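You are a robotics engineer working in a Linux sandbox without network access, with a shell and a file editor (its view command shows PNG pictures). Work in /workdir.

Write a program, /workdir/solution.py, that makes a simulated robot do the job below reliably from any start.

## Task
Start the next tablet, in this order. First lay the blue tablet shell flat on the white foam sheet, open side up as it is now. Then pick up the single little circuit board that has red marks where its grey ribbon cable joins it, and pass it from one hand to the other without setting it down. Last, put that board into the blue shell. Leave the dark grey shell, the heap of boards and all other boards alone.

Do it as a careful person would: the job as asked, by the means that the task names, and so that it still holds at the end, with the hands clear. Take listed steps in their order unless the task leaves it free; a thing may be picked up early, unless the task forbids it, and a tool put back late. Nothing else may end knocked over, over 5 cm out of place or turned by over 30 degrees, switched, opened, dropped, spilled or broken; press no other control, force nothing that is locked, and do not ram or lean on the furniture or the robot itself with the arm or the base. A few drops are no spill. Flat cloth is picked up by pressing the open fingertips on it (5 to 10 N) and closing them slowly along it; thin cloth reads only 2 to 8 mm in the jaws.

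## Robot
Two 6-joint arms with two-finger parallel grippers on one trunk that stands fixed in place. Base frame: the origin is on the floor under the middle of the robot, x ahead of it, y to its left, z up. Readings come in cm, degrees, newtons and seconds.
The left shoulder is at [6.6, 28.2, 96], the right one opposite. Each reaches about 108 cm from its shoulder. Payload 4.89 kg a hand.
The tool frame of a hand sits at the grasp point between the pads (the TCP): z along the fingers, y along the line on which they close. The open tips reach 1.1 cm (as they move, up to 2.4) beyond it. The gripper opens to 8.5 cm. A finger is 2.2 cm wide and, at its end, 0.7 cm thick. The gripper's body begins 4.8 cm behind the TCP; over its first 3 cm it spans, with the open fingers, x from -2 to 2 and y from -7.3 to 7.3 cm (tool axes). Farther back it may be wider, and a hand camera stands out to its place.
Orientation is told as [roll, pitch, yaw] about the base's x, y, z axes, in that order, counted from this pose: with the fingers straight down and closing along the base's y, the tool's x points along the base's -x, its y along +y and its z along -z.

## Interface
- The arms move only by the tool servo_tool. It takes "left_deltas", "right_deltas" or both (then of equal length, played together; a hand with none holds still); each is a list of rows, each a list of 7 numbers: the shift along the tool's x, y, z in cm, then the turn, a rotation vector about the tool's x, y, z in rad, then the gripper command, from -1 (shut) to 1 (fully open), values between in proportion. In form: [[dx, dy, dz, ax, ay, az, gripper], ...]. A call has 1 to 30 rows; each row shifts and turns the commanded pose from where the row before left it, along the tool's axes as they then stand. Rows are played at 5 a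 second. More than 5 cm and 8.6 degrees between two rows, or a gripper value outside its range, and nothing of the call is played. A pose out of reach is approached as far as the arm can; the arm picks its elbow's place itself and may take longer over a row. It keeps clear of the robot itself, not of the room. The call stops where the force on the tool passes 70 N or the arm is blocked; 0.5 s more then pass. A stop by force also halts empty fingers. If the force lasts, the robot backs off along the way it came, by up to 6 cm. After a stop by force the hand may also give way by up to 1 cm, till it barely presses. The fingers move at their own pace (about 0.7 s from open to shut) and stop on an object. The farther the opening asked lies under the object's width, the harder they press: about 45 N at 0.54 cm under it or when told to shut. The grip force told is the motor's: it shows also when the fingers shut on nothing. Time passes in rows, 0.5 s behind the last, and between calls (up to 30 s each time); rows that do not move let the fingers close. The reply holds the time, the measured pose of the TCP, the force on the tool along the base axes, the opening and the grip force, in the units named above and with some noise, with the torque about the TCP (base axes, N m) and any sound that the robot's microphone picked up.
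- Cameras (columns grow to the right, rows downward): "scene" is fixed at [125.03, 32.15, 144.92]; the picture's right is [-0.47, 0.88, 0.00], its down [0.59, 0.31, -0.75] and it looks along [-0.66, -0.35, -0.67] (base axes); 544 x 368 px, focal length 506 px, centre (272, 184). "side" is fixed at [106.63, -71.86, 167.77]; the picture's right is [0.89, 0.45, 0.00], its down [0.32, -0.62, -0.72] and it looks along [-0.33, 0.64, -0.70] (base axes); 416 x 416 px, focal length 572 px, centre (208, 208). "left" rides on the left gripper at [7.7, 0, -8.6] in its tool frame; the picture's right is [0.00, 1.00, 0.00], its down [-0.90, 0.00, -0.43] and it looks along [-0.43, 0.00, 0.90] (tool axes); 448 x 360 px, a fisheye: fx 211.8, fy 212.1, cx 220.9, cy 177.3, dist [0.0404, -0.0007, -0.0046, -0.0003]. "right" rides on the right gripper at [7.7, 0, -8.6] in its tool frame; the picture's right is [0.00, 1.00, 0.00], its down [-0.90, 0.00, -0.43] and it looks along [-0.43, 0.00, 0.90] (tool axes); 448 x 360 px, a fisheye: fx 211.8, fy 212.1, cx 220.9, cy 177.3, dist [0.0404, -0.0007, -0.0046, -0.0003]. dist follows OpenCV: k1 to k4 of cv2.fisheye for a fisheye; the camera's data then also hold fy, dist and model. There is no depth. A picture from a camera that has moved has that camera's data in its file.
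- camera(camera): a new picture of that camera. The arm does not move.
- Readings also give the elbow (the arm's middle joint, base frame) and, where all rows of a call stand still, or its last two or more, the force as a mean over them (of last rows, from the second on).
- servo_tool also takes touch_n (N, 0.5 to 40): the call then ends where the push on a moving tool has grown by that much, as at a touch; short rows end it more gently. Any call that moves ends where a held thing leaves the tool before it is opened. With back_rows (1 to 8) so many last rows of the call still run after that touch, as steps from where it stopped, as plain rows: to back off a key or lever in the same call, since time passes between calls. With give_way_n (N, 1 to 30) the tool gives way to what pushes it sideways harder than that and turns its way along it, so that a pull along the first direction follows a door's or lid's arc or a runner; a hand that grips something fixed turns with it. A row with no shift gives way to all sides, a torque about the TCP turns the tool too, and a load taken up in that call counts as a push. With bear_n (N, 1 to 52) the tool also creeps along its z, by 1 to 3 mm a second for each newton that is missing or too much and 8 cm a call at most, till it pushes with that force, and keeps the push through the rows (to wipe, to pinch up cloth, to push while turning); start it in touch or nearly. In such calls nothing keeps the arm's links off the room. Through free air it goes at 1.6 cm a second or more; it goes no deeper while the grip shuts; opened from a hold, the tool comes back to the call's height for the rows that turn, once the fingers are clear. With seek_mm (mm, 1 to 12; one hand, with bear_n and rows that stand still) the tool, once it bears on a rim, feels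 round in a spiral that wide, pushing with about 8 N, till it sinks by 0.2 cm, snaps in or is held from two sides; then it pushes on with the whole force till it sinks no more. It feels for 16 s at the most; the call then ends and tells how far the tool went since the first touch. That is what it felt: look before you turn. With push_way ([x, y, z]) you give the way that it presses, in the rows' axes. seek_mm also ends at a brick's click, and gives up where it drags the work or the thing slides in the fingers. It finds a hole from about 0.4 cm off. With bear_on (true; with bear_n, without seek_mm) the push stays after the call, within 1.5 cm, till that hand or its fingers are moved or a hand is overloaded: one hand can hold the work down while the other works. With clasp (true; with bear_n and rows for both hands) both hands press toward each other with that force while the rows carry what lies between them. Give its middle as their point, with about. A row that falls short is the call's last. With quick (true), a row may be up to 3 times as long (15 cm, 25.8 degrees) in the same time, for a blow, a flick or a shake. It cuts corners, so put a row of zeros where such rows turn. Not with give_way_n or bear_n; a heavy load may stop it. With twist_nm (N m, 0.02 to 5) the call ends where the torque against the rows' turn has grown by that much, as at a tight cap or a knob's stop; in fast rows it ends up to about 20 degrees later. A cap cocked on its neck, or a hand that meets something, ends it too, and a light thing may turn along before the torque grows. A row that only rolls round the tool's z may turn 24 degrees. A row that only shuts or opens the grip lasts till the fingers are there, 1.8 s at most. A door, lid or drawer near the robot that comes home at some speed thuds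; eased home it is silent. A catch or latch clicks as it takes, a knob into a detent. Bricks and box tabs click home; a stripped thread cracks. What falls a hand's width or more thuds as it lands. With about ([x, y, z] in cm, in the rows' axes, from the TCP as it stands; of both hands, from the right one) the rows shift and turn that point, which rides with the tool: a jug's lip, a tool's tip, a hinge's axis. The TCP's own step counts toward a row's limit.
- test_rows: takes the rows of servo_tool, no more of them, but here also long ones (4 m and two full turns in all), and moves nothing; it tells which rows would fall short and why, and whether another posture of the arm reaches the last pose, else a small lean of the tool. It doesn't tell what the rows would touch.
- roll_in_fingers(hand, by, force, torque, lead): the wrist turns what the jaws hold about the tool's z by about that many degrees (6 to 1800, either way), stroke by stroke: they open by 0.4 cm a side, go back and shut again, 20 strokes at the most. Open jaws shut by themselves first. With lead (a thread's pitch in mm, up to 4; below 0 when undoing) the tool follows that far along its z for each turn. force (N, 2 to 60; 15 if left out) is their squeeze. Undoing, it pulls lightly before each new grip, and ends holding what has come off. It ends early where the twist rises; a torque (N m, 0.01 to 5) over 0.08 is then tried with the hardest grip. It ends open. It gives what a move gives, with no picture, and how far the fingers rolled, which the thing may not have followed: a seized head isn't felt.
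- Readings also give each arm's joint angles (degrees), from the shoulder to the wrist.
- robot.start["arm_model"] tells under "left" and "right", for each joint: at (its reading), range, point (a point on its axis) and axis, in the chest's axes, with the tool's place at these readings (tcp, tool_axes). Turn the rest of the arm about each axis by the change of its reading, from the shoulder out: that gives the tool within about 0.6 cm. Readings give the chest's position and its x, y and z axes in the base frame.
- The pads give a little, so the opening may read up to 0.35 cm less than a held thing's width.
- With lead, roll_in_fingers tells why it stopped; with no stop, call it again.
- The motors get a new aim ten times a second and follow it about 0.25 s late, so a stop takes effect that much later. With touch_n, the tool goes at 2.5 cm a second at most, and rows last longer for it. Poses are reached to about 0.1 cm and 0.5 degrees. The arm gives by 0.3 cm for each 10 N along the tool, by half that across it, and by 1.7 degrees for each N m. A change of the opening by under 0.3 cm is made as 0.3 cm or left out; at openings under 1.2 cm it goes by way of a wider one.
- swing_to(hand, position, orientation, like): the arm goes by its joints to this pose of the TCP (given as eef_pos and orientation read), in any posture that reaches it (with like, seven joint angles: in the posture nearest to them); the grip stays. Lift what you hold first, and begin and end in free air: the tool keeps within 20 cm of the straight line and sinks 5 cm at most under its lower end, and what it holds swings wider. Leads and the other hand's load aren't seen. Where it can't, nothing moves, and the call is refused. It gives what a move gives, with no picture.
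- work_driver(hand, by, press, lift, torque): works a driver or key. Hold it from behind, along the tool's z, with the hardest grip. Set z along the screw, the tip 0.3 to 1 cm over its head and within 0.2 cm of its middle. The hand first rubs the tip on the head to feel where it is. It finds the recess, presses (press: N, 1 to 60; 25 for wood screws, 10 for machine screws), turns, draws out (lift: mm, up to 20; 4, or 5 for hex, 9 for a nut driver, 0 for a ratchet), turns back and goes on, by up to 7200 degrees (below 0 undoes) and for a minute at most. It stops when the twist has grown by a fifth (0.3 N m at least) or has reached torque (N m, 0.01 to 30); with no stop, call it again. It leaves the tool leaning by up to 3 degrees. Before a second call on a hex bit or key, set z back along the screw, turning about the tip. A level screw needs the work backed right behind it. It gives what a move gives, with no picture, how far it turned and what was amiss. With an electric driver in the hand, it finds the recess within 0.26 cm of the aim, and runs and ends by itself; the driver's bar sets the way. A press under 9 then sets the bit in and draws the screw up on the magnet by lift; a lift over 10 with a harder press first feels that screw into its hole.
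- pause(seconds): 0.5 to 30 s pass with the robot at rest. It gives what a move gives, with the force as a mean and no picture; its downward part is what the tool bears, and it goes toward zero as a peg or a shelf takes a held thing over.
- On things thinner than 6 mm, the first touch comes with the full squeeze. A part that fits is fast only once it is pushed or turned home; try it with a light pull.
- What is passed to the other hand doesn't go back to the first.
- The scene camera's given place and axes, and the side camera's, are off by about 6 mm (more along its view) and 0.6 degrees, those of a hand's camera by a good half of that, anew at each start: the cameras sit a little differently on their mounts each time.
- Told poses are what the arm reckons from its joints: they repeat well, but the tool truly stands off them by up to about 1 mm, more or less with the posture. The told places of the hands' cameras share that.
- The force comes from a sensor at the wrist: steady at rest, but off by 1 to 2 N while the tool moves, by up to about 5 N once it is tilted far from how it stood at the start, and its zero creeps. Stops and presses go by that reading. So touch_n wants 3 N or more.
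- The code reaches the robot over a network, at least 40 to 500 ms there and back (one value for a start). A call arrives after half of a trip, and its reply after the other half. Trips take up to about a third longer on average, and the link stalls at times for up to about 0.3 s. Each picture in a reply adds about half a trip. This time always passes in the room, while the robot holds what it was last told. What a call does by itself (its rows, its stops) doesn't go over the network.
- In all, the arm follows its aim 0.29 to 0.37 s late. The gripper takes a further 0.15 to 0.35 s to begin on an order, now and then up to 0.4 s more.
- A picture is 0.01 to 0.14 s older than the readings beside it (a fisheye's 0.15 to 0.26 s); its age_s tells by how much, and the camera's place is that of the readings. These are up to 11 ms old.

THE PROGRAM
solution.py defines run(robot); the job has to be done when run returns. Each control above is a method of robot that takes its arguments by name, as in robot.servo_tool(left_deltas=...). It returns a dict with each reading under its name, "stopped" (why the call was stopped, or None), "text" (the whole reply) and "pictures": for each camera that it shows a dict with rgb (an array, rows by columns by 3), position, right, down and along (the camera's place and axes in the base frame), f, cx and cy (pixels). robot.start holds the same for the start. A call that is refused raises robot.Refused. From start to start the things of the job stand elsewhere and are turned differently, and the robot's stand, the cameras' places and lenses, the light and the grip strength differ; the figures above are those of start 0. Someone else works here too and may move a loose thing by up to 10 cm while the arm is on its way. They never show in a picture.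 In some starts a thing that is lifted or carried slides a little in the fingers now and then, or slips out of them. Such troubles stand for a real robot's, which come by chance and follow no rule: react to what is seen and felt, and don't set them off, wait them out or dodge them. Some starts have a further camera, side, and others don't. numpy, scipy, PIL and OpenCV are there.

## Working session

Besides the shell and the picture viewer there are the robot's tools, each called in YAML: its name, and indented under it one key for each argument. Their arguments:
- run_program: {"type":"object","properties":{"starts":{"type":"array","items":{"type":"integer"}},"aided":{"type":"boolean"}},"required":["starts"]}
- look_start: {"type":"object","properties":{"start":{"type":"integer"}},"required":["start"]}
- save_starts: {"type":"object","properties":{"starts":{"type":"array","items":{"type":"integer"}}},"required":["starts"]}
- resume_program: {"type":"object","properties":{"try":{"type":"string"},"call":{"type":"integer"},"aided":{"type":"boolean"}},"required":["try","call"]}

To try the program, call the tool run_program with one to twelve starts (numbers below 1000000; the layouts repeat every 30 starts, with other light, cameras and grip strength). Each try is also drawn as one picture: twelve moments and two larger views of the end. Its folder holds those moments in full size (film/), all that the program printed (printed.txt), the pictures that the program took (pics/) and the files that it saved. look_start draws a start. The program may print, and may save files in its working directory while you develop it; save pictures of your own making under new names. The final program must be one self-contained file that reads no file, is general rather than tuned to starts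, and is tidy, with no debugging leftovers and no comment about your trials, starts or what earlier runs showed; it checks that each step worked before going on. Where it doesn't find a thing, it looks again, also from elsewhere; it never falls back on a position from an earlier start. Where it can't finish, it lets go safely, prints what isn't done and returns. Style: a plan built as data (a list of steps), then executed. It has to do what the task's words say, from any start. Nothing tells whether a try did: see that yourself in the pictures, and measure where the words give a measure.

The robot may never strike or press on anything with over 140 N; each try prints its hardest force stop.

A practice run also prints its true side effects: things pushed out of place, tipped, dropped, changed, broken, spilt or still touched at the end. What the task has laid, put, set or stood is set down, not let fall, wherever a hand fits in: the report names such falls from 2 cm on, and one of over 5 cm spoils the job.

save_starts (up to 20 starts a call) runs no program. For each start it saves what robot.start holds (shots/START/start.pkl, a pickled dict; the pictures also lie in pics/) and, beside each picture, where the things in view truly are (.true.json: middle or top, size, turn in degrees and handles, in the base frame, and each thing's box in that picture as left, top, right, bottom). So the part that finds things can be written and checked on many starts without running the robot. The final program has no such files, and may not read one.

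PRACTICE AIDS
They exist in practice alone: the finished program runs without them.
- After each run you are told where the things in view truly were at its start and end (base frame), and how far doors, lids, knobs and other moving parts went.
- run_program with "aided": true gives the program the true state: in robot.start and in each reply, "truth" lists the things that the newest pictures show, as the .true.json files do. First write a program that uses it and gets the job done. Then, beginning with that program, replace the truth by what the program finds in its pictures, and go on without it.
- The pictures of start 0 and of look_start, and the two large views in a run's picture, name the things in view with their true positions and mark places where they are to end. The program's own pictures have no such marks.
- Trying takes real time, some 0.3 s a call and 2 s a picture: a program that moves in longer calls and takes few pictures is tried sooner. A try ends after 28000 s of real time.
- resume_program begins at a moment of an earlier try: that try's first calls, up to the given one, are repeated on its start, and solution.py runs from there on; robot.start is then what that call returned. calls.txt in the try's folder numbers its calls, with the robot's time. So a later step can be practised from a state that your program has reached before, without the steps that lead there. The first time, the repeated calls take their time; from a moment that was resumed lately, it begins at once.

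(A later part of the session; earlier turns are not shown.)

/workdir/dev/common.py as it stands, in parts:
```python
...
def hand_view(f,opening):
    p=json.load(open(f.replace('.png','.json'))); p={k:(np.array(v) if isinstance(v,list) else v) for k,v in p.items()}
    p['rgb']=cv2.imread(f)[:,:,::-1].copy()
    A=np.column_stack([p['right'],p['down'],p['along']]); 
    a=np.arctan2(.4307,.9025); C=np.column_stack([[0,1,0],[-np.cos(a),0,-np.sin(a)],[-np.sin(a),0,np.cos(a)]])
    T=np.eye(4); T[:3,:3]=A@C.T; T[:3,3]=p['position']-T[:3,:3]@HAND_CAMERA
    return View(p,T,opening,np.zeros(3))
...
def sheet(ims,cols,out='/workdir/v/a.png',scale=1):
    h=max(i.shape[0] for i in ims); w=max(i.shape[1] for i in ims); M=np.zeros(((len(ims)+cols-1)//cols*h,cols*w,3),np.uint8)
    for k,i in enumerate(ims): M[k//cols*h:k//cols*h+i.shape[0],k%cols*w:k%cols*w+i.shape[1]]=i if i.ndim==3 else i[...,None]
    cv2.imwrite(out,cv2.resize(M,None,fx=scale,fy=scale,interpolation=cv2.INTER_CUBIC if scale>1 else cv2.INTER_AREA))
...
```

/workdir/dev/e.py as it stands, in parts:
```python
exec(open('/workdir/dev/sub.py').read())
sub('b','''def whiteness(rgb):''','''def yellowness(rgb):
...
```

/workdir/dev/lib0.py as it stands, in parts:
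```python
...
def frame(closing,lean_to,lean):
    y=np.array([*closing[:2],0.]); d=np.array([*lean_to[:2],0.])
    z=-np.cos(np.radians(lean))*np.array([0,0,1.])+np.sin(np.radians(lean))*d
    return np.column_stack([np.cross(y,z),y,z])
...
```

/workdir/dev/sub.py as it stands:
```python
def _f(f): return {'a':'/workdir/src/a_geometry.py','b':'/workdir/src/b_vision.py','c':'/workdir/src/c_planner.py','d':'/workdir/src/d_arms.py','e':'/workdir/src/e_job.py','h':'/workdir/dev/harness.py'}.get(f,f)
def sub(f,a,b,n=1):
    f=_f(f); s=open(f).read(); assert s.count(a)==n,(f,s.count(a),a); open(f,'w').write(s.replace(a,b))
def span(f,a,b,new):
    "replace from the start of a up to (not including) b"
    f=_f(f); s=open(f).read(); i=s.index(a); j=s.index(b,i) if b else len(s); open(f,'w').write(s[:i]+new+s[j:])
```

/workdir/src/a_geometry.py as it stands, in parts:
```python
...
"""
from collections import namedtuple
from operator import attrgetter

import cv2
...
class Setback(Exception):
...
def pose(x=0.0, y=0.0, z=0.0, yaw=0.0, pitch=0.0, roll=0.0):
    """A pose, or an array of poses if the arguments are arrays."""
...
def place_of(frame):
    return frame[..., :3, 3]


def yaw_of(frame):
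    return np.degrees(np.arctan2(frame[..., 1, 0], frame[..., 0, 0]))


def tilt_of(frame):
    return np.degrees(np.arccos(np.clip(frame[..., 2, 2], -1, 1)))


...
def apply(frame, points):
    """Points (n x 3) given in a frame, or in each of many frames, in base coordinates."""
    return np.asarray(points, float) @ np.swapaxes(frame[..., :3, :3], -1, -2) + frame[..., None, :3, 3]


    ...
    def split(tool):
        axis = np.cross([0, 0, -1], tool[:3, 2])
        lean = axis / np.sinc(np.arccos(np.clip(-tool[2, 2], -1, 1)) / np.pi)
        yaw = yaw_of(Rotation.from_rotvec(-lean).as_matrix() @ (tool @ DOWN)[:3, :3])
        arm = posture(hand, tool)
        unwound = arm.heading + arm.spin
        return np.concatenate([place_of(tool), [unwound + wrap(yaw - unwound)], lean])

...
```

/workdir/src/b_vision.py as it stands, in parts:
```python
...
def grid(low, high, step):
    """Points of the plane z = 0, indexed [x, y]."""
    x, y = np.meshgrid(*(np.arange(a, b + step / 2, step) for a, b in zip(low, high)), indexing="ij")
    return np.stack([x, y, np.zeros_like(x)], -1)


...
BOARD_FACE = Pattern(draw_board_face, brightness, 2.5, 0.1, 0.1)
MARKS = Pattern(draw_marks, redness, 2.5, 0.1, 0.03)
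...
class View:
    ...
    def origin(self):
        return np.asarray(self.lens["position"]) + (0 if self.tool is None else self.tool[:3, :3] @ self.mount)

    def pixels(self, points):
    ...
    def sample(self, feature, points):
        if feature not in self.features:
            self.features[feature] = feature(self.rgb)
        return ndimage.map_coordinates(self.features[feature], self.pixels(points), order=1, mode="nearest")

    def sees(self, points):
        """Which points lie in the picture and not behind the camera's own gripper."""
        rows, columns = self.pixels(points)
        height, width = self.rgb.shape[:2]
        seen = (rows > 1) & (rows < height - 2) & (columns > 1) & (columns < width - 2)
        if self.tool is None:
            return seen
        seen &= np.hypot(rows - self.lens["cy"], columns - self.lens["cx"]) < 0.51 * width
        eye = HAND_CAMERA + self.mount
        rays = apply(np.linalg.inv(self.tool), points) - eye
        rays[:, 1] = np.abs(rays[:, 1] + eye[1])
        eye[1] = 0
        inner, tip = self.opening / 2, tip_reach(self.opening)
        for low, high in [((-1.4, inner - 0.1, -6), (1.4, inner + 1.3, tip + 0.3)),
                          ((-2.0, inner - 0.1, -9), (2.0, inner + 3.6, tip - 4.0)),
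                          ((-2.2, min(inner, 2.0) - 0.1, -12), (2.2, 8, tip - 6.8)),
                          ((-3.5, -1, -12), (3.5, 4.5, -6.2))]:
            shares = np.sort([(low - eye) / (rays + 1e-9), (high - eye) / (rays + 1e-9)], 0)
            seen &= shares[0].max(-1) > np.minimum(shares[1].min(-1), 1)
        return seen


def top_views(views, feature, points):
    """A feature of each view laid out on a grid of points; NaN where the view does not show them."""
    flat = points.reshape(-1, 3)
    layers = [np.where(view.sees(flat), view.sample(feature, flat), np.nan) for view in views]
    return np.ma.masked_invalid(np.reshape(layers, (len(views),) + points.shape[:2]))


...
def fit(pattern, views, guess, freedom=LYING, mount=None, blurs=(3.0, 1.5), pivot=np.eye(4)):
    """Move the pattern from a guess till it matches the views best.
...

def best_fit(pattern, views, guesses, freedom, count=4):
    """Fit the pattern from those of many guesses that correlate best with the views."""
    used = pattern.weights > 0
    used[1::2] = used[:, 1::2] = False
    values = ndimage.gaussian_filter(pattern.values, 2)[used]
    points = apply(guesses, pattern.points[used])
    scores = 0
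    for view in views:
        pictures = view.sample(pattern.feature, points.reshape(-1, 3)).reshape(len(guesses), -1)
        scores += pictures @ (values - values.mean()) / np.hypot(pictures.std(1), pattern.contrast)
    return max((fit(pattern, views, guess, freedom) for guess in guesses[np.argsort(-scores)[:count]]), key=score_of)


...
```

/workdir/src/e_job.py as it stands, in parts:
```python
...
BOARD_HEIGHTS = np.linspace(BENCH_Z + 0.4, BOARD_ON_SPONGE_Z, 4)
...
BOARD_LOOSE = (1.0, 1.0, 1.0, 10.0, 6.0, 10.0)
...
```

```bash
cd /workdir && sed -n 270,520p src/e_job.py; cat dev/harness.py dev/x2.py dev/common.py dev/t8.py; cat dev/lg dev/rec
```

```text
        return self.board[2, 3] > SPONGE_Z - 0.5 and tilt_of(self.board) < 15

    def board_in_shell(self):
        corners = apply(self.board, BOARD_CORNERS)
        return self.holder is None and self.board[2, 3] < BENCH_Z + 2 and within(self.shell, corners, 0)

    def board_in_order(self):
        return self.holder or (self.board_in_shell() if self.passed else self.board_on_sponge() and self.sponge_grips())

    def ground(self, points, sponge):
        """The height of what lies under points: bench, foam, shell, ribbon, or the sponge as far as it gives."""
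        on_foam, on_shell, on_sponge, on_board = (apply(np.linalg.inv(frame), points)[..., :2]
                                                  for frame in (self.foam, self.shell, sponge, level(self.board, 0)))
        wall = box_distance(on_shell, -SHELL_HALF, SHELL_HALF)
        height = BENCH_Z + FOAM_THICKNESS * (foam_distance(on_foam) < 0) + np.select([wall > 0.2, wall > -0.45], [0, RIM_HEIGHT], SHELL_FLOOR)
        height[box_distance(on_sponge, -SPONGE_HALF, SPONGE_HALF) < 0.2] = SPONGE_Z - 0.45
        return np.maximum(height, (self.board[2, 3] - 0.1) * (box_distance(on_board, (0, -0.5), (RIBBON_TIP, 0.5)) < 0))

    def ground_grips(self, sponge):
        """Grips of the fallen board with the fingers as low as they get, and their numbers; the surest first."""
        lowest = level(self.board, apply(self.board, BOARD_CORNERS)[:, 2].min() - 0.7)
        grips = []
        for number, (tool, cost) in enumerate(GRIPS_ON_GROUND):
            half = width_in(tool) / 2
            tip = grid((-1.1, half), (1.1, half + 1.3), 0.22).reshape(-1, 3) + [0, 0, tip_reach(2 * half)]
            tips = apply(lowest @ tool, np.concatenate([tip, tip * [1, -1, 1]]))
            grip = between(self.board, raised(lowest @ tool, max(np.max(self.ground(tips, sponge) - tips[:, 2]), 0)))
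            merit = min(bite(grip) - cost, 0.25) - abs(155 - tilt_of(grip)) / 500 - 0.1 * self.failed_grips.count(number)
            grips.append((-merit, number, grip))
        return [(number, grip) for _, number, grip in sorted(grips)]

    def can_carry(self, hand, grip, landing):
        """Whether the hand gets the board from where it lies to a landing without a long turn of the wrist."""
        first, last = aloft(self.board) @ grip, aloft(landing) @ grip
        way = np.array([self.board @ grip, first, *sweep(hand, first, last, 8), landing @ grip])
        return self.arms.fits(hand, way) and np.ptp(posture(hand, way).spin) < 130

    def fetch_board(self):
        """Pick the board up from where it fell. It goes back on its sponge or, once passed, into the shell."""
        before_foam = WORK_AREA[0], (self.foam[0, 3] - FOAM_HALF[0], WORK_AREA[1][1])
        sponge = self.find_closely(SPONGE, SPONGE, SPONGE_Z, 20, "sponge", before_foam)
        on_sponge = [pose(*place_of(sponge)[:2], BOARD_ON_SPONGE_Z, yaw) @ pose(x=-0.7) for yaw in (45, 20, 70, 90, 0, -20)]
        hand, places = (TAKER, self.berths()) if self.passed else (GIVER, on_sponge)
        for number, grip in self.ground_grips(sponge):
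            landings = [landing for landing in places if self.can_carry(hand, grip, landing)]
            if landings:
                break
        else:
            raise Setback(f"the {hand} hand cannot get at the board")
        self.failed_grips.append(number)
        self.shell = None
        self.grasp_board(hand, grip, on_ground=True)
        self.failed_grips.pop()
        try:
            self.lay_board(landings)
        except Setback:
            self.drop_hold(hand)
            raise

    def sponge_grips(self):
        board = level(self.board, BOARD_ON_SPONGE_Z)
        grips = [pose(yaw=turn) @ GRIP_ON_SPONGE for turn in (0, -13, 13)]
        return [grip for grip in grips if self.arms.fits(GIVER, board @ grip)]

    def pick_board(self):
        self.board = level(self.board, BOARD_ON_SPONGE_Z)
        self.grasp_board(GIVER, self.sponge_grips()[0], on_ground=False)

    def grasp_board(self, hand, grip, on_ground):
        arms, board, width = self.arms, self.board, width_in(grip)
        self.board, self.views = None, []
        self.use(hand)
        arms.travel(hand, raised(board @ grip, 6), width + 3.4)
        try:
            for height in (2.0, 0.9):
                board = self.refit(BOARD_FACE if on_ground else BOARD, arms.look(hand), board, "board")
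                arms.asked[hand] = width + (1.1 if on_ground else 1.3)
                arms.creep(hand, raised(board @ grip, height))
            if on_ground:
                arms.feel_down(hand, 1.4)
                arms.rise(hand, 0.08)
                arms.grip(hand, width - 0.7, steps=6)
            else:
                arms.follow(hand, [board @ grip], 0.3)
                arms.grip(hand, SHUT)
            self.picked_from = arms.tool(hand)
            self.holder, self.in_hand = hand, between(self.picked_from, board)
            spin = posture(hand, self.picked_from).spin
            unwound = board @ pose(yaw=-10 * np.sign(spin) * (abs(spin) > 150 and not on_ground))
            self.carry_board([raised(board, 1.0), raised(unwound, 1.7) @ pose(pitch=RIBBON_UP), aloft(unwound)], 0.6)
            self.check_held()
        except Setback:
            self.drop_hold(hand)
            raise

    def holds_board(self, hand, grip):
        return self.arms.holds(hand) and abs(self.arms.opening(hand) - width_in(grip)) < 0.45

    def carry_board(self, poses, pace):
        self.arms.follow(self.holder, np.array(poses) @ np.linalg.inv(self.in_hand), pace)

    def check_held(self):
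        if not self.holds_board(self.holder, np.linalg.inv(self.in_hand)):
            raise Setback("the board is not in the fingers")
        self.board = self.arms.tool(self.holder) @ self.in_hand

    def drop_hold(self, hand):
        """Set the board down under the hand, if it is still there; where it lies then has to be seen anew."""
        self.holder, self.board, self.views, self.lost_at = None, None, [], place_of(self.arms.tool(hand))
        self.let_go(hand, self.arms.opening(hand) + 1.4)

    def lay_board(self, landings):
        """Lower the board at the first of these poses that the arm's room allows, and let go."""
        arms, hand, grip = self.arms, self.holder, np.linalg.inv(self.in_hand)
        landing = next((landing for landing in landings if arms.fits(hand, landing @ grip)), None)
        if landing is None:
            raise Setback(f"the {hand} hand does not reach the board's place")
        above = raised(landing, max(self.board[2, 3] - landing[2, 3], 1.7)) @ pose(pitch=RIBBON_UP)
        arms.follow(hand, sweep(hand, arms.tool(hand), above @ grip, 1 + int(sum(difference(self.board, above)) / 5)), 1.0)
        self.carry_board([raised(landing, 1.5) @ pose(pitch=RIBBON_UP + 4), raised(landing, 0.8)], 0.6)
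        self.drop_hold(hand)
        return landing

    def see_held_board(self):
        """Measure with both hands' cameras how the board sits in the fingers; it may have slid."""
        self.check_held()
        views = [self.arms.look(hand) for hand in SIDE]
        best = Sighting(self.board, 0, 0)
        for y, z, roll in SLIDES:
            if best.score < 0.75:
                guess = self.board @ pose(0, y, z, roll=roll)
                best = max(best, fit(BOARD_FACE, views, guess, BOARD_IN_HAND, blurs=(3.0, 2.0, 1.2)), key=score_of)
        if best.score < 0.55:
            raise Setback("the board does not show in the fingers")
        self.board, self.in_hand = best.pose, between(self.arms.tool(self.holder), best.pose)

    def put_board_back(self):
        """Free the hand that holds the board: it goes back where it was picked up, or down where it is."""
        if self.holder:
            if not self.passed:
                self.arms.follow(self.holder, [raised(self.picked_from, 2.5)], 1.5)
            self.drop_hold(self.holder)
            raise Setback("the board had to be put down again")

    def berths(self):
        """Level poses of the board on the shell's floor that have the ribbon inside too, the roomiest first."""
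        floor = BENCH_Z + FOAM_THICKNESS + SHELL_FLOOR + BOARD_THICKNESS
        axis = pose(*place_of(self.shell)[:2], floor, wrap(yaw_of(self.shell) + 90, 180))
        poses = [axis @ pose(x, y, 0, yaw) for x, y in ((-4.5, -1), (-4.5, 0.5), (-6, -1), (-6, 0.5), (-7.5, -1), (-6, 2), (-7.5, -2.5))
                 for yaw in (15, 8, 22, 0, -10, 30)]
        return [berth for berth in poses if within(self.shell, apply(berth, [(RIBBON_TIP, 0, 0)]), 2)]

    def pass_board(self):
        """Hand the board over, low above the shell, with its ribbon held up clear of the rim."""
        arms = self.arms
        berths = np.array(self.berths())[:, None]
        stations = raised(berths, 3.8) @ pose(pitch=RIBBON_UP, roll=[18, 14, 22, 10])
        room = np.minimum(leeway(GIVER, stations @ np.linalg.inv(self.in_hand), arms.obstacles),
                          leeway(TAKER, stations @ GRIP_FROM_HAND, arms.obstacles))
        room = np.minimum(room, 1 + leeway(TAKER, raised(berths, 0.8) @ pose(roll=21) @ GRIP_FROM_HAND, arms.obstacles))
        if room.max() < 0:
            raise Setback("there is no place where both hands reach the board")
        station = stations.reshape(-1, 4, 4)[np.argmax(np.minimum(room, 1.5))]
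        now = arms.tool(GIVER) @ self.in_hand
        if difference(now, station)[0] > 2:
            tools = [frame @ np.linalg.inv(self.in_hand) for frame in (now, raised(station, 0.7))]
            arms.follow(GIVER, sweep(GIVER, *tools, 20), 1.3)
        self.carry_board([station], 1.0)
        self.check_held()
        try:
            arms.travel(TAKER, raised(self.board @ GRIP_FROM_HAND @ pose(z=-10), 3), BOARD_OPENING + 0.4)
            for distance in (5.0, 2.5):
                arms.follow(TAKER, [self.board @ GRIP_FROM_HAND @ pose(z=-distance)], 1.0)
                self.see_held_board()
            arms.creep(TAKER, self.board @ GRIP_FROM_HAND, 0.4)
            arms.grip(TAKER, SHUT)
            if not self.holds_board(TAKER, GRIP_FROM_HAND):
                raise Setback(f"the {TAKER} hand did not get the board")
        except Setback:
            arms.grip(TAKER, BOARD_OPENING + 0.4)
            arms.follow(TAKER, [arms.tool(TAKER) @ pose(z=-6)], 1.0)
            raise
        arms.grip(GIVER, BOARD_OPENING)
        self.holder, self.in_hand, self.passed = TAKER, between(arms.tool(TAKER), self.board), True
        away = pose(*(self.board[:3, :3] @ (0, -1.5, 0))) @ arms.tool(GIVER)
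        arms.follow(GIVER, [away @ pose(z=-2), raised(away @ pose(z=-4), 6)], 1.0)
        arms.park(GIVER)

    def put_board(self):
        """Lay the board on the shell's floor, as flat as the arm's room allows."""
        self.check_held()
        berths = sorted(self.berths(), key=lambda berth: sum(difference(level(self.board, berth[2, 3]), berth)))
        landings = [raised(berth, BOARD_HALF[1] * np.sin(np.radians(roll))) @ pose(roll=roll)
                    for berth in berths for roll in (15, 18, 21, 25, 30)]
        self.board = level(self.lay_board(landings), berths[0][2, 3])

    def finish(self):
        """Look the result over from above, and take both hands away."""
        view = self.look_at_foam()
        shell, self.shell = self.shell, None
        self.shell = self.refit(SHELL_BLUE, view, shell, "blue shell")
        board, self.board = self.board, None
        self.board = self.refit(BOARD, view, board, "board")
        for hand in SIDE:
            self.arms.park(hand)
        self.finished = True

    def recover(self):
        """After a setback nothing seen before is trusted to be where it was."""
        self.views = []
        if self.holder and not self.holds_board(self.holder, np.linalg.inv(self.in_hand)):
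            self.holder, self.board, self.lost_at = None, None, place_of(self.arms.tool(self.holder))


Step = namedtuple("Step", "name act done tries")
PLAN = [
    Step("find the foam sheet", Job.find_foam, lambda job: job.foam is not None, 5),
    Step("find the board with the red marks", Job.find_board, lambda job: job.board is not None, 10),
    Step("find the blue shell", Job.find_shell, lambda job: job.shell is not None, 12),
    Step("lay the shell on the foam", Job.move_shell, Job.shell_on_foam, 10),
    Step("fetch the board, if it has fallen", Job.fetch_board, Job.board_in_order, 10),
    Step("pick up the board", Job.pick_board, lambda job: job.holder or job.passed, 10),
    Step("pass the board to the other hand", Job.pass_board, lambda job: job.passed, 6),
    Step("put the board into the shell", Job.put_board, Job.board_in_shell, 5),
    Step("check the result and clear the hands", Job.finish, lambda job: job.finished, 4),
]


def run(robot):
    """Do the first step of the plan that is not done, till none is left; a setback can undo an earlier one."""
    job, tries = Job(robot), dict.fromkeys(PLAN, 0)
    while step := next((step for step in PLAN if not step.done(job)), None):
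        if tries[step] == step.tries:
            give_up(job, step)
            return
        tries[step] += 1
        try:
            step.act(job)
        except (Setback, robot.Refused) as trouble:
            print(f"Trying to {step.name}: {trouble}.")
            job.recover()
    print("Done: the shell lies on the foam, and the board, passed from hand to hand, lies in the shell.")


def give_up(job, step):
    for action in (job.put_board_back, lambda: job.arms.park("left"), lambda: job.arms.park("right")):
        try:
            action()
        except (Setback, job.arms.robot.Refused) as trouble:
            print(f"While letting go: {trouble}.")
    print("Not done: " + "; ".join(later.name for later in PLAN[PLAN.index(step):]) + ".")


# ======== DEV HARNESS (not part of the final program) ========
import pickle as _pk, time as _tm, traceback as _tb
np.set_printoptions(precision=2, suppress=True, linewidth=220)
_T = {}; _fits = []; _now = [0]
def _log(*a):
    with open('log.txt', 'a') as f: print('%6.1f' % _now[0], *a, file=f)
def _p(P): return np.array([*P[:3, 3], *Rotation.from_matrix(P[:3, :3]).as_euler('xyz', degrees=True)[::-1]])
def _truth(r):
    seen = {}
    for t in r.get('truth', []) or []: seen.setdefault(t['name'], t)
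    out = []
    for n, t in seen.items():
        if n in ('tablet shell', 'returned board', 'foam sheet', 'sponge', 'screw shaker', 'wrist strap'):
            k = (t['centre'], t.get('yaw'), t.get('tilt'), t.get('foot_top_z'))
            o = _T.get(n)
            if o is None or k != (o['centre'], o.get('yaw'), o.get('tilt'), o.get('foot_top_z')): out.append('%s%s' % (n.split()[-1 if n != 'foam sheet' else 0], k))
            _T[n] = t
    return ' '.join(out)
class _Robot:
    def __init__(s, r): s.r = r; s.start = dict(r.start); s.start['pictures'] = r.start.get('pictures') or {'scene': 0}; s.Refused = r.Refused; s.n = 0; _log('start', _truth(r.start))
    def camera(s, **k):
        r = s.r.camera(**k); s.n += 1; _log('#%d cam' % s.n, k['camera'], _truth(r)); return r
    def servo_tool(s, **k):
        r = s.r.servo_tool(**k); s.n += 1; _now[0] = r['time']; h = 'left' if 'left_deltas' in k else 'right'
        _log('#%d' % s.n, h, len(k[h + '_deltas']), {a: b for a, b in k.items() if 'deltas' not in a} or '', r[h + '_eef_pos'], r[h + '_orientation'], 'F', r[h + '_wrist_force'], 'o', r[h + '_opening'], (r['stopped'] or '')[:50], _truth(r), *[l for l in r['text'].split('\n') if 'sound' in l or 'heard' in l])
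        return r
_fit = fit
def fit(pattern, views, guess, freedom=LYING, mount=None, blurs=(3.0, 1.5), pivot=np.eye(4)):
    r = _fit(pattern, views, guess, freedom, mount, blurs, pivot)
    name = [n for n, v in globals().items() if v is pattern][0]
    t = _T.get({'SH': 'tablet shell', 'FO': 'foam sheet', 'SP': 'sponge'}.get(name[:2], 'returned board'))
    e = '' if t is None else np.array([*(r.pose[:3, 3] - t['centre']), wrap(yaw_of(r.pose) - (t.get('yaw') or 0)), tilt_of(r.pose) - (t.get('tilt') or 0)])
    if len(blurs) != 2:
        _log('  fit', name, len(views), _p(r.pose), 'score %.2f seen %.2f' % (r.score, r.seen), 'ERR', e, '' if mount is None else ('mount', mount))
    if len(blurs) != 2: _fits.append((name, [(v.lens, v.tool, v.opening, None if v.mount is None else v.mount.copy()) for v in views], guess, freedom, mount is not None, blurs, t, r.pose, r.score, _now[0]))
    return r
_marked = marked_board
def marked_board(views, spot, heights, *a):
    r = _marked(views, spot, heights, *a); t = _T.get('returned board')
    _log('  marked', len(views), r and (_p(r.pose), round(r.score, 2)), '' if not (r and t) else ('ERR', r.pose[:3, 3] - t['centre'], t.get('tilt'))); return r
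_grasp = Job.grasp_board
def _g(job, hand, grip, on_ground):
    _log('  GRASP', hand, on_ground, job.failed_grips, 'w', width_in(grip), 'bite %.2f' % bite(grip), 'up', -grip[:3, 2]); return _grasp(job, hand, grip, on_ground)
Job.grasp_board = _g
_plan = plan_leg
def plan_leg(bench, shell, obstacles, mishaps):
    cv2.imwrite('clutter%d.png' % _now[0], np.uint8(np.clip(bench.clutter[::-1, ::-1] * 40 + 100, 0, 255)))
    l = _plan(bench, shell, obstacles, mishaps); g = bench.gaps(shell_poses(l.path))
    _log('  LEG', l.pinch.hand, 'spot', l.pinch.spot, 'lean %.0f' % (180 - tilt_of(l.pinch.tool)), l.path[0], l.path[-1], 'edge', bench.edge, 'clut %.1f' % g[0].min()); return l
def _wrap(step):
    def act(job):
        _log('=== ', step.name)
        try: step.act(job)
        except Exception as e: _log('!!! ', repr(e)); raise
    return step._replace(act=act)
PLAN = [_wrap(s) for s in PLAN]
_run = run
def run(robot):
    try: _run(_Robot(robot))
    except Exception: _log(_tb.format_exc()); raise
    finally:
        with open('fits.pkl', 'wb') as f: _pk.dump(_fits, f)
# forced drops during the carry
_st = {'n': 0}
_follow = Arms.follow
_pass = [s for s in PLAN if 'pass the' in s.name][0].act
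SHARES = [(0.25, 0.6, 1.0), (0.35, 0.25, 0.8), (0.5, 0.15, 0.7), (0.6, 0.4, 0.9), (0.7, 0.2, 0.5), (0.2, 0.75, 0.3)]
def _drop_pass(job):
    shares = SHARES[int(abs(job.arms.robot.start['left_eef_pos'][0] * 100 + job.arms.robot.start['right_eef_pos'][1] * 137)) % 6]
    if _st['n'] >= len(shares): return _pass(job)
    share = shares[_st['n']]; _st['n'] += 1
    def follow(arms, hand, poses, pace=2.0, **o):
        Arms.follow = _follow
        n = int(share * len(poses)); _follow(arms, hand, poses[:n], pace)
        _log('FORCED DROP', share); arms.grip(hand, 3.4); arms.look(hand); arms.asked[hand] = 4.4
        raise Setback('forced drop')
    Arms.follow = follow
    return _pass(job)
PLAN = [s._replace(act=_drop_pass if 'pass the' in s.name else s.act, tries=s.tries + 4) for s in PLAN]
import sys,pickle,json,glob,time,os
for f in sorted(glob.glob('/workdir/src/[a-e]_*.py')): exec(compile(open(f).read(),f,'exec'))
np.set_printoptions(precision=2,suppress=True,linewidth=200)
def start(s):
    st=pickle.load(open(f'/workdir/shots/{s}/start.pkl','rb'))
    T={}
    for f in sorted(glob.glob(f'/workdir/shots/{s}/pics/*.true.json')):
        d=json.load(open(f)); d=d if isinstance(d,list) else d.get('things',d)
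        for t in d: T.setdefault(t['name'],t)
    V={}
    for c,p in st['pictures'].items():
        if c in SIDE:
            r,pi,y=st[c+'_orientation']; V[c]=View(p,pose(*st[c+'_eef_pos'],y,pi,r)@DOWN,st[c+'_opening'],np.zeros(3))
        else: V[c]=View(p)
    return st,V,T
def hand_view(f,opening):
    p=json.load(open(f.replace('.png','.json'))); p={k:(np.array(v) if isinstance(v,list) else v) for k,v in p.items()}
    p['rgb']=cv2.imread(f)[:,:,::-1].copy()
    A=np.column_stack([p['right'],p['down'],p['along']]); 
    a=np.arctan2(.4307,.9025); C=np.column_stack([[0,1,0],[-np.cos(a),0,-np.sin(a)],[-np.sin(a),0,np.cos(a)]])
    T=np.eye(4); T[:3,:3]=A@C.T; T[:3,3]=p['position']-T[:3,:3]@HAND_CAMERA
    return View(p,T,opening,np.zeros(3))
def masked(v):
    h,w=v.rgb.shape[:2]; r,c=np.mgrid[:h,:w]; x=(c-v.lens['cx'])/v.lens['f']; y=(r-v.lens['cy'])/v.lens['f']; t=np.hypot(x,y)+1e-9; th=t/(1+.04*t*t)
    d=np.stack([x/t*np.sin(th),y/t*np.sin(th),np.cos(th)],-1)@v.axes.T
    m=v.sees((v.origin()+30*d).reshape(-1,3)).reshape(h,w)
    im=v.rgb.copy(); im[~m,0]+=70; return np.clip(im,0,255).astype(np.uint8)[:,:,::-1]
def err(P,t): return np.array([*(P[:2,3]-t['centre'][:2]),wrap(yaw_of(P)-(t.get('yaw') or 0))])
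def sheet(ims,cols,out='/workdir/v/a.png',scale=1):
    h=max(i.shape[0] for i in ims); w=max(i.shape[1] for i in ims); M=np.zeros(((len(ims)+cols-1)//cols*h,cols*w,3),np.uint8)
    for k,i in enumerate(ims): M[k//cols*h:k//cols*h+i.shape[0],k%cols*w:k%cols*w+i.shape[1]]=i if i.ndim==3 else i[...,None]
    cv2.imwrite(out,cv2.resize(M,None,fx=scale,fy=scale,interpolation=cv2.INTER_CUBIC if scale>1 else cv2.INTER_AREA))
def load_fits(run):
    out=[]
    for name,vs,guess,freedom,cal,blurs,t,res,score,now in pickle.load(open(f'/workdir/runs/{run}/fits.pkl','rb')):
        out.append(dict(name=name,views=[View(*v) for v in vs],guess=guess,freedom=freedom,cal=cal,blurs=blurs,t=t,res=res,score=score,now=now))
    return out
def rect(v,F,half=3.2,step=0.025):
    P=grid((-half,-half),(half,half),step); X=apply(F,P.reshape(-1,3)); rc=v.pixels(X).astype(np.float32)
    im=cv2.remap(v.rgb.astype(np.uint8),rc[1].reshape(P.shape[:2]),rc[0].reshape(P.shape[:2]),cv2.INTER_CUBIC)[:,:,::-1].copy()
    m=v.sees(X).reshape(P.shape[:2]); im[~m,2]=np.clip(im[~m,2].astype(int)+50,0,255)
    if half<6:
        val=(draw_board(P)[0]>.7).astype(np.uint8); cs,_=cv2.findContours(val,cv2.RETR_LIST,cv2.CHAIN_APPROX_NONE); cv2.drawContours(im,cs,-1,(0,255,0),1)
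    return im
exec(open('/workdir/dev/common.py').read())
import re
def mounts(run):
    m=re.findall(r"'mount', array\(\[(.*?)\]",open(f'/workdir/runs/{run}/log.txt').read()); return [np.array(eval(x)) for x in m[:2]]
H=(76.4,77.4,78.5,79.5)
def show(r,true): return 'None' if r is None else '%s %.0f t%.0f %.2f'%((place_of(r.pose)-true).round(1),yaw_of(r.pose),tilt_of(r.pose),r.score)
for run,true in (('016_start21',(76.8,-9.8,77.8)),('016_start22',(71.8,-15,77.8)),('016_start24',(76.8,-9.7,77.8)),('016_start23',(79.3,-9,76.8))):
    M=mounts(run); fs=[f for f in sorted(glob.glob(f'/workdir/runs/{run}/pics/*_right.png'))[-20:]]
    o=[]
    for f in fs:
        v=hand_view(f,8.5); v.mount=M[0]; c=v.origin()
        if c[2]>102 or np.linalg.norm(c[:2]-true[:2])>12 or len(o)>3: continue
        t0=time.time(); o.append(show(marked_board([v],np.array(true)+1,H),true))
    print(run[-2:],'%.1fs'%(time.time()-t0),' | '.join(o))
for run in sorted(os.listdir('/workdir/runs')):
    if not run.startswith(('013','016','012')): continue
    try: F=load_fits(run)
    except Exception as e: continue
    o=[]
    for f in F:
        if f['name']!='BOARD' or f['t'] is None or len(f['views'])<2 or len(o)>3: continue
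        true=np.array(f['t']['centre'])
        if len(f['views'])==4:
            v=f['views'][0]; v.mount=np.zeros(3); o.append('first '+show(marked_board([v],true+1,H),true))
        elif not f['cal']: o.append('t%s '%f['t'].get('tilt')+show(marked_board(f['views'],true+1,H,(1,1,1,10,10,10)),true))
    print(run,' | '.join(o))
#!/bin/sh
# lg RUN : compact log
grep -v " cam " /workdir/runs/$1/log.txt | sed -E "s/stopped in row ([0-9]+) \((left|right) hand\): the /STOP\1 /; s/force on the to/touch/; s/ +/ /g; s/\{'touch_n': ([0-9]+)\}/t\1/; s/, None//g; s/,//g; s/ F \[[-0-9.]+ [-0-9.]+ ([-0-9.]+)\]/ F\1/" | cut -c1-${2:-190}
#!/bin/sh
# rec RUN : recovery digest
/workdir/dev/lg $1 250 | sed -n '/FORCED/,$p' | grep -A1 --no-group-separator "FORCED\|marked\|GRASP\|!!!" | grep "FORCED\|marked\|GRASP\|!!!\|board(" | sed -E 's/array//g; s/np.float64//g; s/#[0-9]+ right 4 .*board/   board/' | cut -c1-${2:-150}
```

```bash
cd /workdir && dev/rec 017_start28 | head -40; ls runs/017_start28/pics | tail -60 | tr '\n' ' '; echo; dev/rec 017_start26 | head -40
```

```text
 255.2 FORCED DROP 0.2
 257.7    board([75.9 -15.5 78.1] 86.0 62 [76.0 80.3])
 257.7 !!! Setback('forced drop')
 265.6 marked 1 None 
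 291.0 marked 1 None 
 295.1 marked 1 None 
 298.6 marked 1 None 
 298.6 !!! Setback('the board with the red marks is not to be seen')
 329.1 marked 1 None 
 333.2 marked 1 None 
 337.1 marked 1 None 
 337.1 !!! Setback('the board with the red marks is not to be seen')
 363.9 marked 1 None 
 367.9 marked 1 None 
 371.3 marked 1 None 
 371.3 !!! Setback('the board with the red marks is not to be seen')
 401.1 marked 1 None 
 403.7 marked 1 None 
 413.1 marked 1 None 
 413.1 !!! Setback('the board with the red marks is not to be seen')
 435.5 marked 1 None 
 439.5 marked 1 None 
 442.7 marked 1 None 
 442.7 !!! Setback('the board with the red marks is not to be seen')
 472.8 marked 1 None 
 476.7 marked 1 None 
 479.9 marked 1 None 
 479.9 !!! Setback('the board with the red marks is not to be seen')
 507.4 marked 1 None 
 511.4 marked 1 None 
 521.6 marked 1 None 
 521.6 !!! Setback('the board with the red marks is not to be seen')
 547.4 marked 1 None 
 550.2 marked 1 None 
 554.0 marked 1 None 
 554.0 !!! Setback('the board with the red marks is not to be seen')
 580.4 marked 1 None 
 584.4 marked 1 None 
 587.5 marked 1 None 
 587.5 !!! Setback('the board with the red marks is not to be seen')
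283_right.json 283_right.png 285_right.json 285_right.png 288_left.json 288_left.png 292_right.json 292_right.png 294_scene.json 294_scene.png 295_side.json 295_side.png 297_right.json 297_right.png 299_right.json 299_right.png 301_right.json 301_right.png 304_left.json 304_left.png 307_right.json 307_right.png 310_scene.json 310_scene.png 311_side.json 311_side.png 313_right.json 313_right.png 315_right.json 315_right.png 318_left.json 318_left.png 320_left.json 320_left.png 324_right.json 324_right.png 326_scene.json 326_scene.png 327_side.json 327_side.png 329_right.json 329_right.png 331_right.json 331_right.png 334_left.json 334_left.png 336_left.json 336_left.png 339_right.json 339_right.png 341_scene.json 341_scene.png 342_side.json 342_side.png 344_right.json 344_right.png 346_right.json 346_right.png 348_right.json 348_right.png 
 140.2 FORCED DROP 0.35
 142.2    board([84.0 -10.0 76.2] 64.0 0 [76.0 76.3])
 142.2 !!! Setback('forced drop')
 149.2 marked 1 (([ 83.92 -9.96 77.26 62.66 0.85 -17.8 ]) (0.93)) ('ERR' ([-0.08 0.04 1.06]) 0)
 164.5 marked 4 (([84.04 -9.85 76.37 64.03 2.41 0.58]) (0.92)) ('ERR' ([0.04 0.15 0.17]) 0)
 188.4 GRASP right True [31] w 2.6 bite 0.14 up [-0.04 0.27 0.96]
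 196.8 !!! Setback('the board is not where it was expected')
 201.0 marked 1 (([83.94 -9.87 77.14 63.63 -9.76 9.93]) (0.9)) ('ERR' ([-0.06 0.13 0.94]) 0)
 216.2 marked 4 (([84.06 -9.83 76.36 63.78 2.75 0.58]) (0.91)) ('ERR' ([0.06 0.17 0.16]) 0)
 251.8 GRASP right True [31 30] w 2.6 bite 0.12 up [-0.05 0.27 0.96]
 291.9 marked 1 (([ 76.72 -11.67 79.5  44.89 2.32 -0.37]) (0.95)) ('ERR' ([0.12 0.13 0.1 ]) 0)
 305.3 marked 4 (([ 76.67 -11.66 79.56 44.99 2.94 0.42]) (0.89)) ('ERR' ([0.07 0.14 0.16]) 0)
 331.3 GRASP right False [31] w 2.6 bite 0.60 up [-0. -0. 1.]
 348.7 FORCED DROP 0.25
 350.7    board([81.7 -10.3 78.0] 48.0 55 [76.0 79.9])
 350.7 !!! Setback('forced drop')
 357.0 marked 1 (([ 81.67 -10.12 78.41 48.76 -30.94 -53.25]) (0.74)) ('ERR' ([-0.03 0.18 0.41]) 55)
 370.9 marked 4 None 
 370.9 !!! Setback('the pictures of the board do not agree')
 401.2 marked 1 None 
 403.5 marked 1 None 
 406.2 marked 1 (([ 81.77 -10.07 77.42 46.05 2.45 54.09]) (0.81)) ('ERR' ([ 0.07 0.23 -0.58]) 55)
 421.5 marked 4 None 
 421.5 !!! Setback('the pictures of the board do not agree')
 448.7 marked 1 None 
 452.1 marked 1 None 
 454.7 marked 1 None 
 454.7 !!! Setback('the board with the red marks is not to be seen')
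 482.4 marked 1 None 
 484.8 marked 1 None 
 487.7 marked 1 None 
 487.7 !!! Setback('the board with the red marks is not to be seen')
 511.6 marked 1 None 
 513.9 marked 1 None 
 516.9 marked 1 None 
 516.9 !!! Setback('the board with the red marks is not to be seen')
 545.0 marked 1 None 
 547.4 marked 1 None 
 547.4 !!! Setback('the right hand cannot look there')
 572.6 marked 1 None 
```

```bash
cd /workdir && ls runs/017_start28/pics/*right.png | sed 's/.*\///' | tr '\n' ' '; echo; ls runs/017_start26/pics/*right.png | sed 's/.*\///' | tr '\n' ' '; echo; grep -n "FORCED\|cam right" runs/017_start28/log.txt | tail -42 | head -8 | cut -c1-80; grep -n "FORCED\|cam right" runs/017_start26/log.txt | sed -n '/0.25/,$p' | head -16 | cut -c1-80; cat mont.py
```

```text
000_right.png 008_right.png 014_right.png 017_right.png 019_right.png 023_right.png 041_right.png 044_right.png 046_right.png 062_right.png 068_right.png 071_right.png 074_right.png 076_right.png 091_right.png 097_right.png 100_right.png 102_right.png 105_right.png 111_right.png 114_right.png 124_right.png 126_right.png 129_right.png 137_right.png 140_right.png 147_right.png 152_right.png 154_right.png 157_right.png 164_right.png 169_right.png 171_right.png 173_right.png 180_right.png 185_right.png 187_right.png 189_right.png 196_right.png 201_right.png 203_right.png 212_right.png 217_right.png 219_right.png 221_right.png 228_right.png 233_right.png 235_right.png 237_right.png 244_right.png 249_right.png 251_right.png 260_right.png 265_right.png 267_right.png 269_right.png 276_right.png 281_right.png 283_right.png 285_right.png 292_right.png 297_right.png 299_right.png 301_right.png 307_right.png 313_right.png 315_right.png 324_right.png 329_right.png 331_right.png 339_right.png 344_right.png 346_right.png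 348_right.png 
000_right.png 008_right.png 014_right.png 016_right.png 019_right.png 023_right.png 038_right.png 041_right.png 044_right.png 046_right.png 054_right.png 057_right.png 067_right.png 070_right.png 072_right.png 081_right.png 085_right.png 087_right.png 091_right.png 094_right.png 103_right.png 108_right.png 110_right.png 113_right.png 117_right.png 120_right.png 123_right.png 126_right.png 135_right.png 140_right.png 142_right.png 145_right.png 147_right.png 149_right.png 165_right.png 168_right.png 170_right.png 173_right.png 180_right.png 185_right.png 187_right.png 189_right.png 191_right.png 199_right.png 202_right.png 205_right.png 207_right.png 210_right.png 217_right.png 222_right.png 224_right.png 226_right.png 228_right.png 232_right.png 235_right.png 242_right.png 248_right.png 250_right.png 252_right.png 259_right.png 264_right.png 266_right.png 268_right.png 275_right.png 280_right.png 282_right.png 284_right.png 291_right.png 296_right.png 298_right.png 304_right.png 309_right.png 311_right.png 317_right.png 323_right.png 325_right.png 327_right.png 329_right.png 332_right.png 335_right.png 339_right.png 341_right.png 343_right.png 358_right.png 360_right.png 362_right.png 365_right.png 372_right.png 377_right.png 379_right.png 381_right.png 383_right.png 390_right.png 394_right.png 396_right.png 399_right.png 402_right.png 409_right.png 414_right.png 416_right.png 418_right.png 
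193: 333.2 #139 cam right 
197: 337.1 #141 cam right 
207: 352.0 #147 cam right 
212: 363.9 #152 cam right 
216: 367.9 #154 cam right 
220: 371.3 #156 cam right 
230: 388.8 #162 cam right 
235: 401.1 #167 cam right 
227: 348.7 FORCED DROP 0.25
229: 350.7 #166 cam right 
234: 357.0 #169 cam right 
238: 361.5 #171 cam right 
240: 365.4 #173 cam right 
243: 370.9 #176 cam right 
253: 388.5 #182 cam right 
258: 401.2 #187 cam right 
262: 403.5 #189 cam right 
266: 406.2 #191 cam right 
270: 410.8 #193 cam right 
273: 416.0 #196 cam right 
276: 421.5 #199 cam right 
287: 437.6 #206 cam right 
292: 448.7 #211 cam right 
296: 452.1 #213 cam right 
import sys,cv2,numpy as np
def mont(files,out,cols,scale=1):
    ims=[cv2.imread(f) for f in files]
    h=max(i.shape[0] for i in ims); w=max(i.shape[1] for i in ims)
    rows=(len(ims)+cols-1)//cols
    M=np.zeros((rows*h,cols*w,3),np.uint8)
    for k,i in enumerate(ims):
        M[k//cols*h:k//cols*h+i.shape[0],k%cols*w:k%cols*w+i.shape[1]]=i
    if scale!=1: M=cv2.resize(M,None,fx=scale,fy=scale,interpolation=cv2.INTER_CUBIC if scale>1 else cv2.INTER_AREA)
    cv2.imwrite(out,M)
if __name__=='__main__':
    mont(sys.argv[4:],sys.argv[1],int(sys.argv[2]),float(sys.argv[3]))
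```

```bash
cd /workdir && cat >> dev/common.py <<'EOF'
import re
def mounts(run):
    m=re.findall(r"'mount', array\(\[(.*?)\]",open(f'/workdir/runs/{run}/log.txt').read()); return [np.array(eval(x)) for x in m[:2]]
def pics_between(run,t0,t1,cam='right'):
    """(time,file) of the pictures of a camera within a time span"""
    ts=[float(l.split()[0]) for l in open(f'/workdir/runs/{run}/log.txt') if f' cam {cam}' in l]
    fs=sorted(glob.glob(f'/workdir/runs/{run}/pics/*_{cam}.png'))[1:]
    assert len(ts)==len(fs),(len(ts),len(fs))
    return [(t,f) for t,f in zip(ts,fs) if t0<=t<=t1]
def crop(v,pt,r=45,s=3):
    y,x=v.pixels(np.array([pt],float))[:,0]; im=cv2.getRectSubPix(v.rgb.astype(np.uint8),(2*r,2*r),(float(x),float(y)))[:,:,::-1]
    return cv2.resize(im,None,fx=s,fy=s,interpolation=cv2.INTER_CUBIC)
EOF
cat > dev/t9.py <<'EOF'
exec(open('/workdir/dev/common.py').read())
ims=[]
for run,t0,t1,true in (('017_start26',355,422,(81.7,-10.3,78.0)),('017_start28',260,372,(75.9,-15.5,78.1))):
    for t,f in pics_between(run,t0,t1):
        v=hand_view(f,8.5); d=v.origin()-true
        if np.linalg.norm(d)>26: continue
        im=crop(v,true); cv2.putText(im,'%s %.0f %s'%(run[-2:],t,d.round()),(2,14),0,.45,(0,255,255)); ims.append(im)
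sheet(ims,5)
EOF
python3 dev/t9.py
```

```text
(no output)
```

View /workdir/v/a.png

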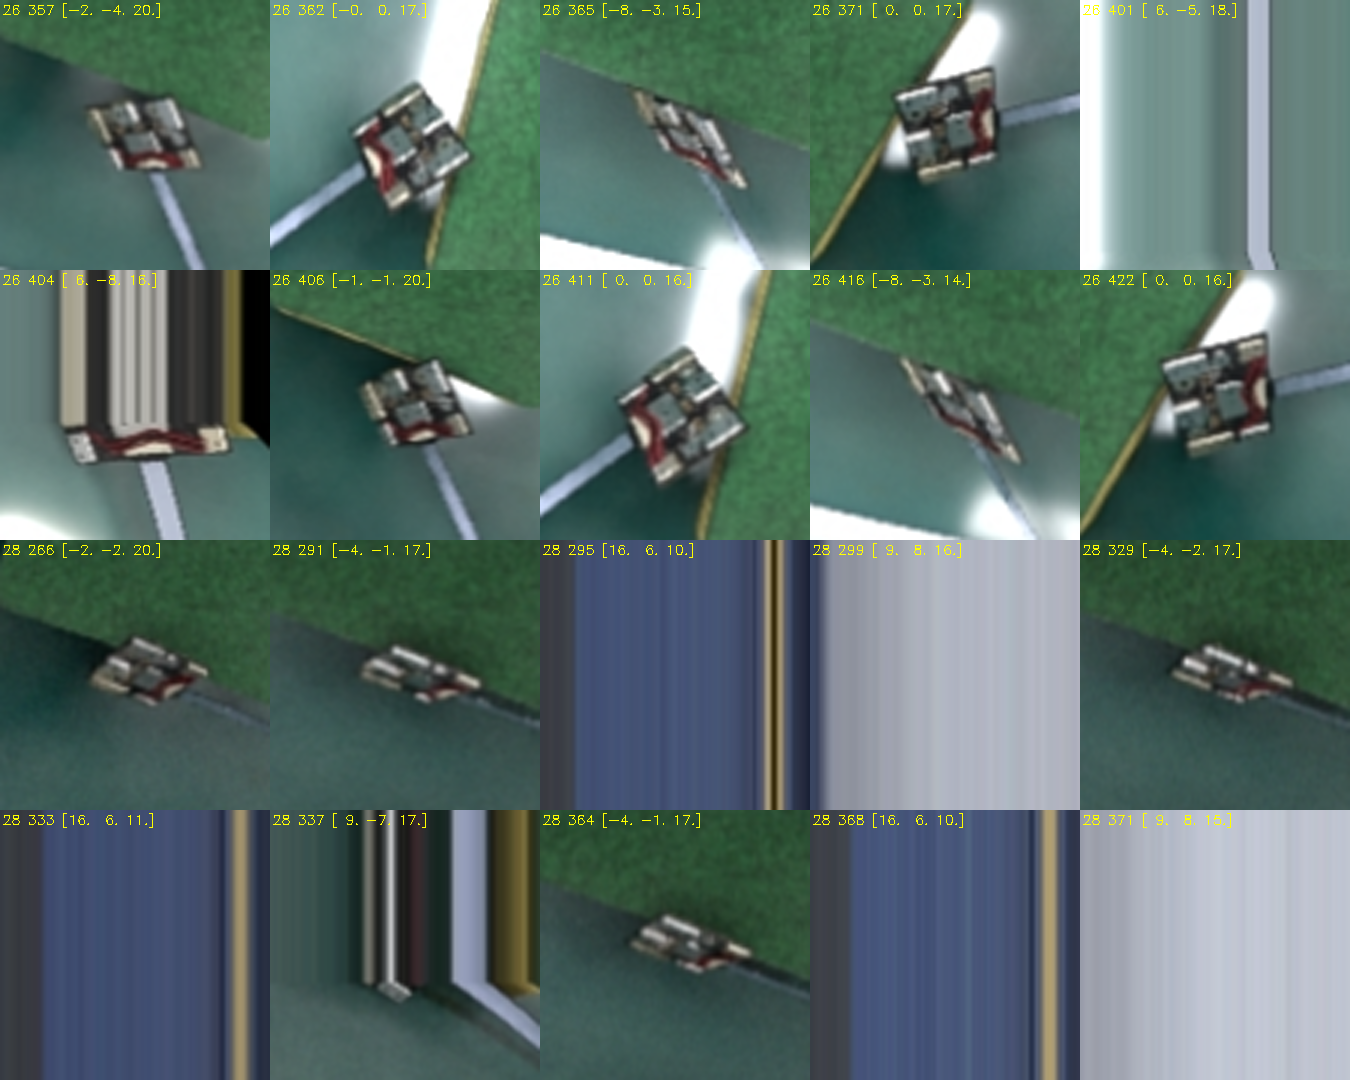

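```bash
cd /workdir && cp -r src dev/src_bak3 && cat > /tmp/ed.py <<'EOF'
exec(open('/workdir/dev/sub.py').read())
s=open('/workdir/src/b_vision.py').read()
i=s.index('\n\ndef best_fit(')
s=s[:i].rstrip('\n')+'''


def best_fit(pattern, views, guesses, freedom, count=6):
    """Fit the pattern from those of many guesses that correlate best with the views that face them."""
    used = pattern.weights > 0
    used[1::2] = used[:, 1::2] = False
    values = ndimage.gaussian_filter(pattern.values, 2)[used]
    points = apply(guesses, pattern.points[used])
    facing = np.array([view.faces(guesses) for view in views])
    scores = 0
    for view, counted in zip(views, facing):
        pictures = view.sample(pattern.feature, points.reshape(-1, 3)).reshape(len(guesses), -1)
        scores += counted * (pictures @ (values - values.mean())) / np.hypot(pictures.std(1), pattern.contrast)
    return max((fit(pattern, list(compress(views, facing[:, index])), guesses[index], freedom)
                for index in np.argsort(-scores)[:count]), key=score_of)


ATTITUDES = pose(0, 0, 0, *np.meshgrid(np.arange(0, 360, 10), (-25, 0, 25), (-62, -45, -25, 0, 25, 45, 62)))
AROUND_MARKS = (ATTITUDES.reshape(-1, 1, 4, 4) @ pose(-0.65, (-0.4, 0, 0.4, 0.8))).reshape(-1, 4, 4)


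def marked_board(views, spot, heights, freedom=(1.0, 1.0, 0, 10.0, 10.0, 10.0)):
    """The board around the reddest place near a spot, however it leans; its marks count in the score."""
    guesses = []
    for z in heights:
        points = grid(spot[:2] - 7, spot[:2] + 7, 0.1) + [0, 0, z]
        red = np.maximum(top_views(views, redness, points).filled(0), 0).mean(0)
        middle = points.reshape(-1, 3)[np.argmax(ndimage.gaussian_filter(red ** 3, 12))]
        guesses.append(pose(*middle) @ AROUND_MARKS)
    board = best_fit(BOARD_FACE, views, np.concatenate(guesses), freedom)
    views = [view for view in views if view.faces(board.pose)]
    marks = fit(MARKS, views, board.pose, (0.1, 0.1, 0, 0, 0, 0), blurs=(1.5,))
    return board._replace(score=min(board.score, marks.score))
'''
open('/workdir/src/b_vision.py','w').write(s)
sub('b','''    def sees(self, points):''','''    def faces(self, frame):
        """Whether a flat thing in this pose, or in each of many, shows the camera its upper side."""
        sight = self.origin() - place_of(frame)
        return (sight * frame[..., :3, 2]).sum(-1) > 0.25 * np.linalg.norm(sight, axis=-1)

    def sees(self, points):''')
sub('a','from collections import namedtuple\n','from collections import namedtuple\nfrom itertools import compress\n')
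EOF
python3 /tmp/ed.py
cat > dev/t9.py <<'EOF'
exec(open('/workdir/dev/common.py').read())
H=BOARD_HEIGHTS
def show(r,true): return '%s yaw%.0f t%.0f %.2f'%((place_of(r.pose)-true).round(1),yaw_of(r.pose),tilt_of(r.pose),r.score)
for run,t0,t1,true in (('017_start26',355,422,(81.7,-10.3,78.0)),('017_start28',260,372,(75.9,-15.5,78.1))):
    V=[];M=mounts(run); true=np.array(true)
    for t,f in pics_between(run,t0,t1):
        v=hand_view(f,8.5); v.mount=M[0]; d=v.origin()-true
        if np.linalg.norm(d)>26: continue
        V.append(v); spot=true+1 if np.linalg.norm(d[:2])<5 or t<380 and run[-1]=='6' else v.origin()+[3,0,-18]
        a=time.time(); print(run[-2:],t,d.round(),show(marked_board([v],spot,H),true),'%.1fs'%(time.time()-a))
    if run[-1]=='6':
        print('multi',show(marked_board(V[:4],true+1,H,BOARD_LOOSE),true),show(marked_board(V[6:10],true+1,H,BOARD_LOOSE),true))
EOF
python3 dev/t9.py
```

```text
26 357.0 [-2. -4. 20.] [ 0.1  0.4 -0.5] yaw48 t58 0.74 0.7s
26 361.5 [ 0.  0. 18.] [ 0.1  0.2 -0.7] yaw47 t53 0.73 0.4s
26 365.4 [-8. -3. 15.] [ 2.6  2.3 -1.6] yaw-135 t77 0.00 0.4s
26 370.9 [-0.  0. 18.] [-0.2  0.4  1.2] yaw1 t53 0.11 0.4s
26 401.2 [ 6. -5. 18.] [6.4 1.1 2.3] yaw93 t62 -0.06 0.5s
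26 403.5 [ 6. -8. 16.] [ 14.  -16.1   1.1] yaw174 t41 0.25 0.6s
26 406.2 [-1. -1. 21.] [ 0.1  0.3 -1.6] yaw46 t53 0.80 0.4s
26 410.8 [ 0.  0. 17.] [ 0.1  0.2 -0.8] yaw46 t54 0.74 0.4s
26 416.0 [-8. -3. 14.] [ 2.6  2.3 -1.8] yaw-93 t48 0.11 0.5s
26 421.5 [ 0.  0. 17.] [0.1 0.2 1.2] yaw46 t58 0.70 0.6s
multi [0.5 0.7 0.9] yaw-136 t61 0.10 [0.1 0.2 0.2] yaw47 t56 0.73
28 265.6 [-2. -3. 20.] [ 0.2  1.7 -2.5] yaw-95 t65 0.24 0.4s
28 291.0 [-4. -1. 17.] [-0.1  1.4  0.2] yaw-121 t35 0.30 0.6s
28 295.1 [16.  6. 10.] [19.5  8.9 -1.2] yaw8 t51 0.32 0.4s
28 298.6 [ 9.  8. 15.] [10.3  1.   2. ] yaw-81 t58 0.18 0.4s
28 329.1 [-4. -2. 17.] [-0.1  0.3 -0.1] yaw86 t61 0.58 0.4s
28 333.2 [16.  6. 10.] [17.9  8.5  0. ] yaw10 t68 0.00 0.5s
28 337.1 [ 9. -7. 16.] [12.8 -4.4  2.3] yaw7 t57 0.02 0.4s
28 363.9 [-4. -2. 17.] [-0.6 -0.   1.5] yaw91 t43 0.21 0.4s
28 367.9 [16.  6. 10.] [18.8  9.1 -1.9] yaw25 t64 0.00 0.4s
28 371.3 [ 9.  7. 15.] [10.3  0.5  1.8] yaw-80 t66 0.00 0.4s
```

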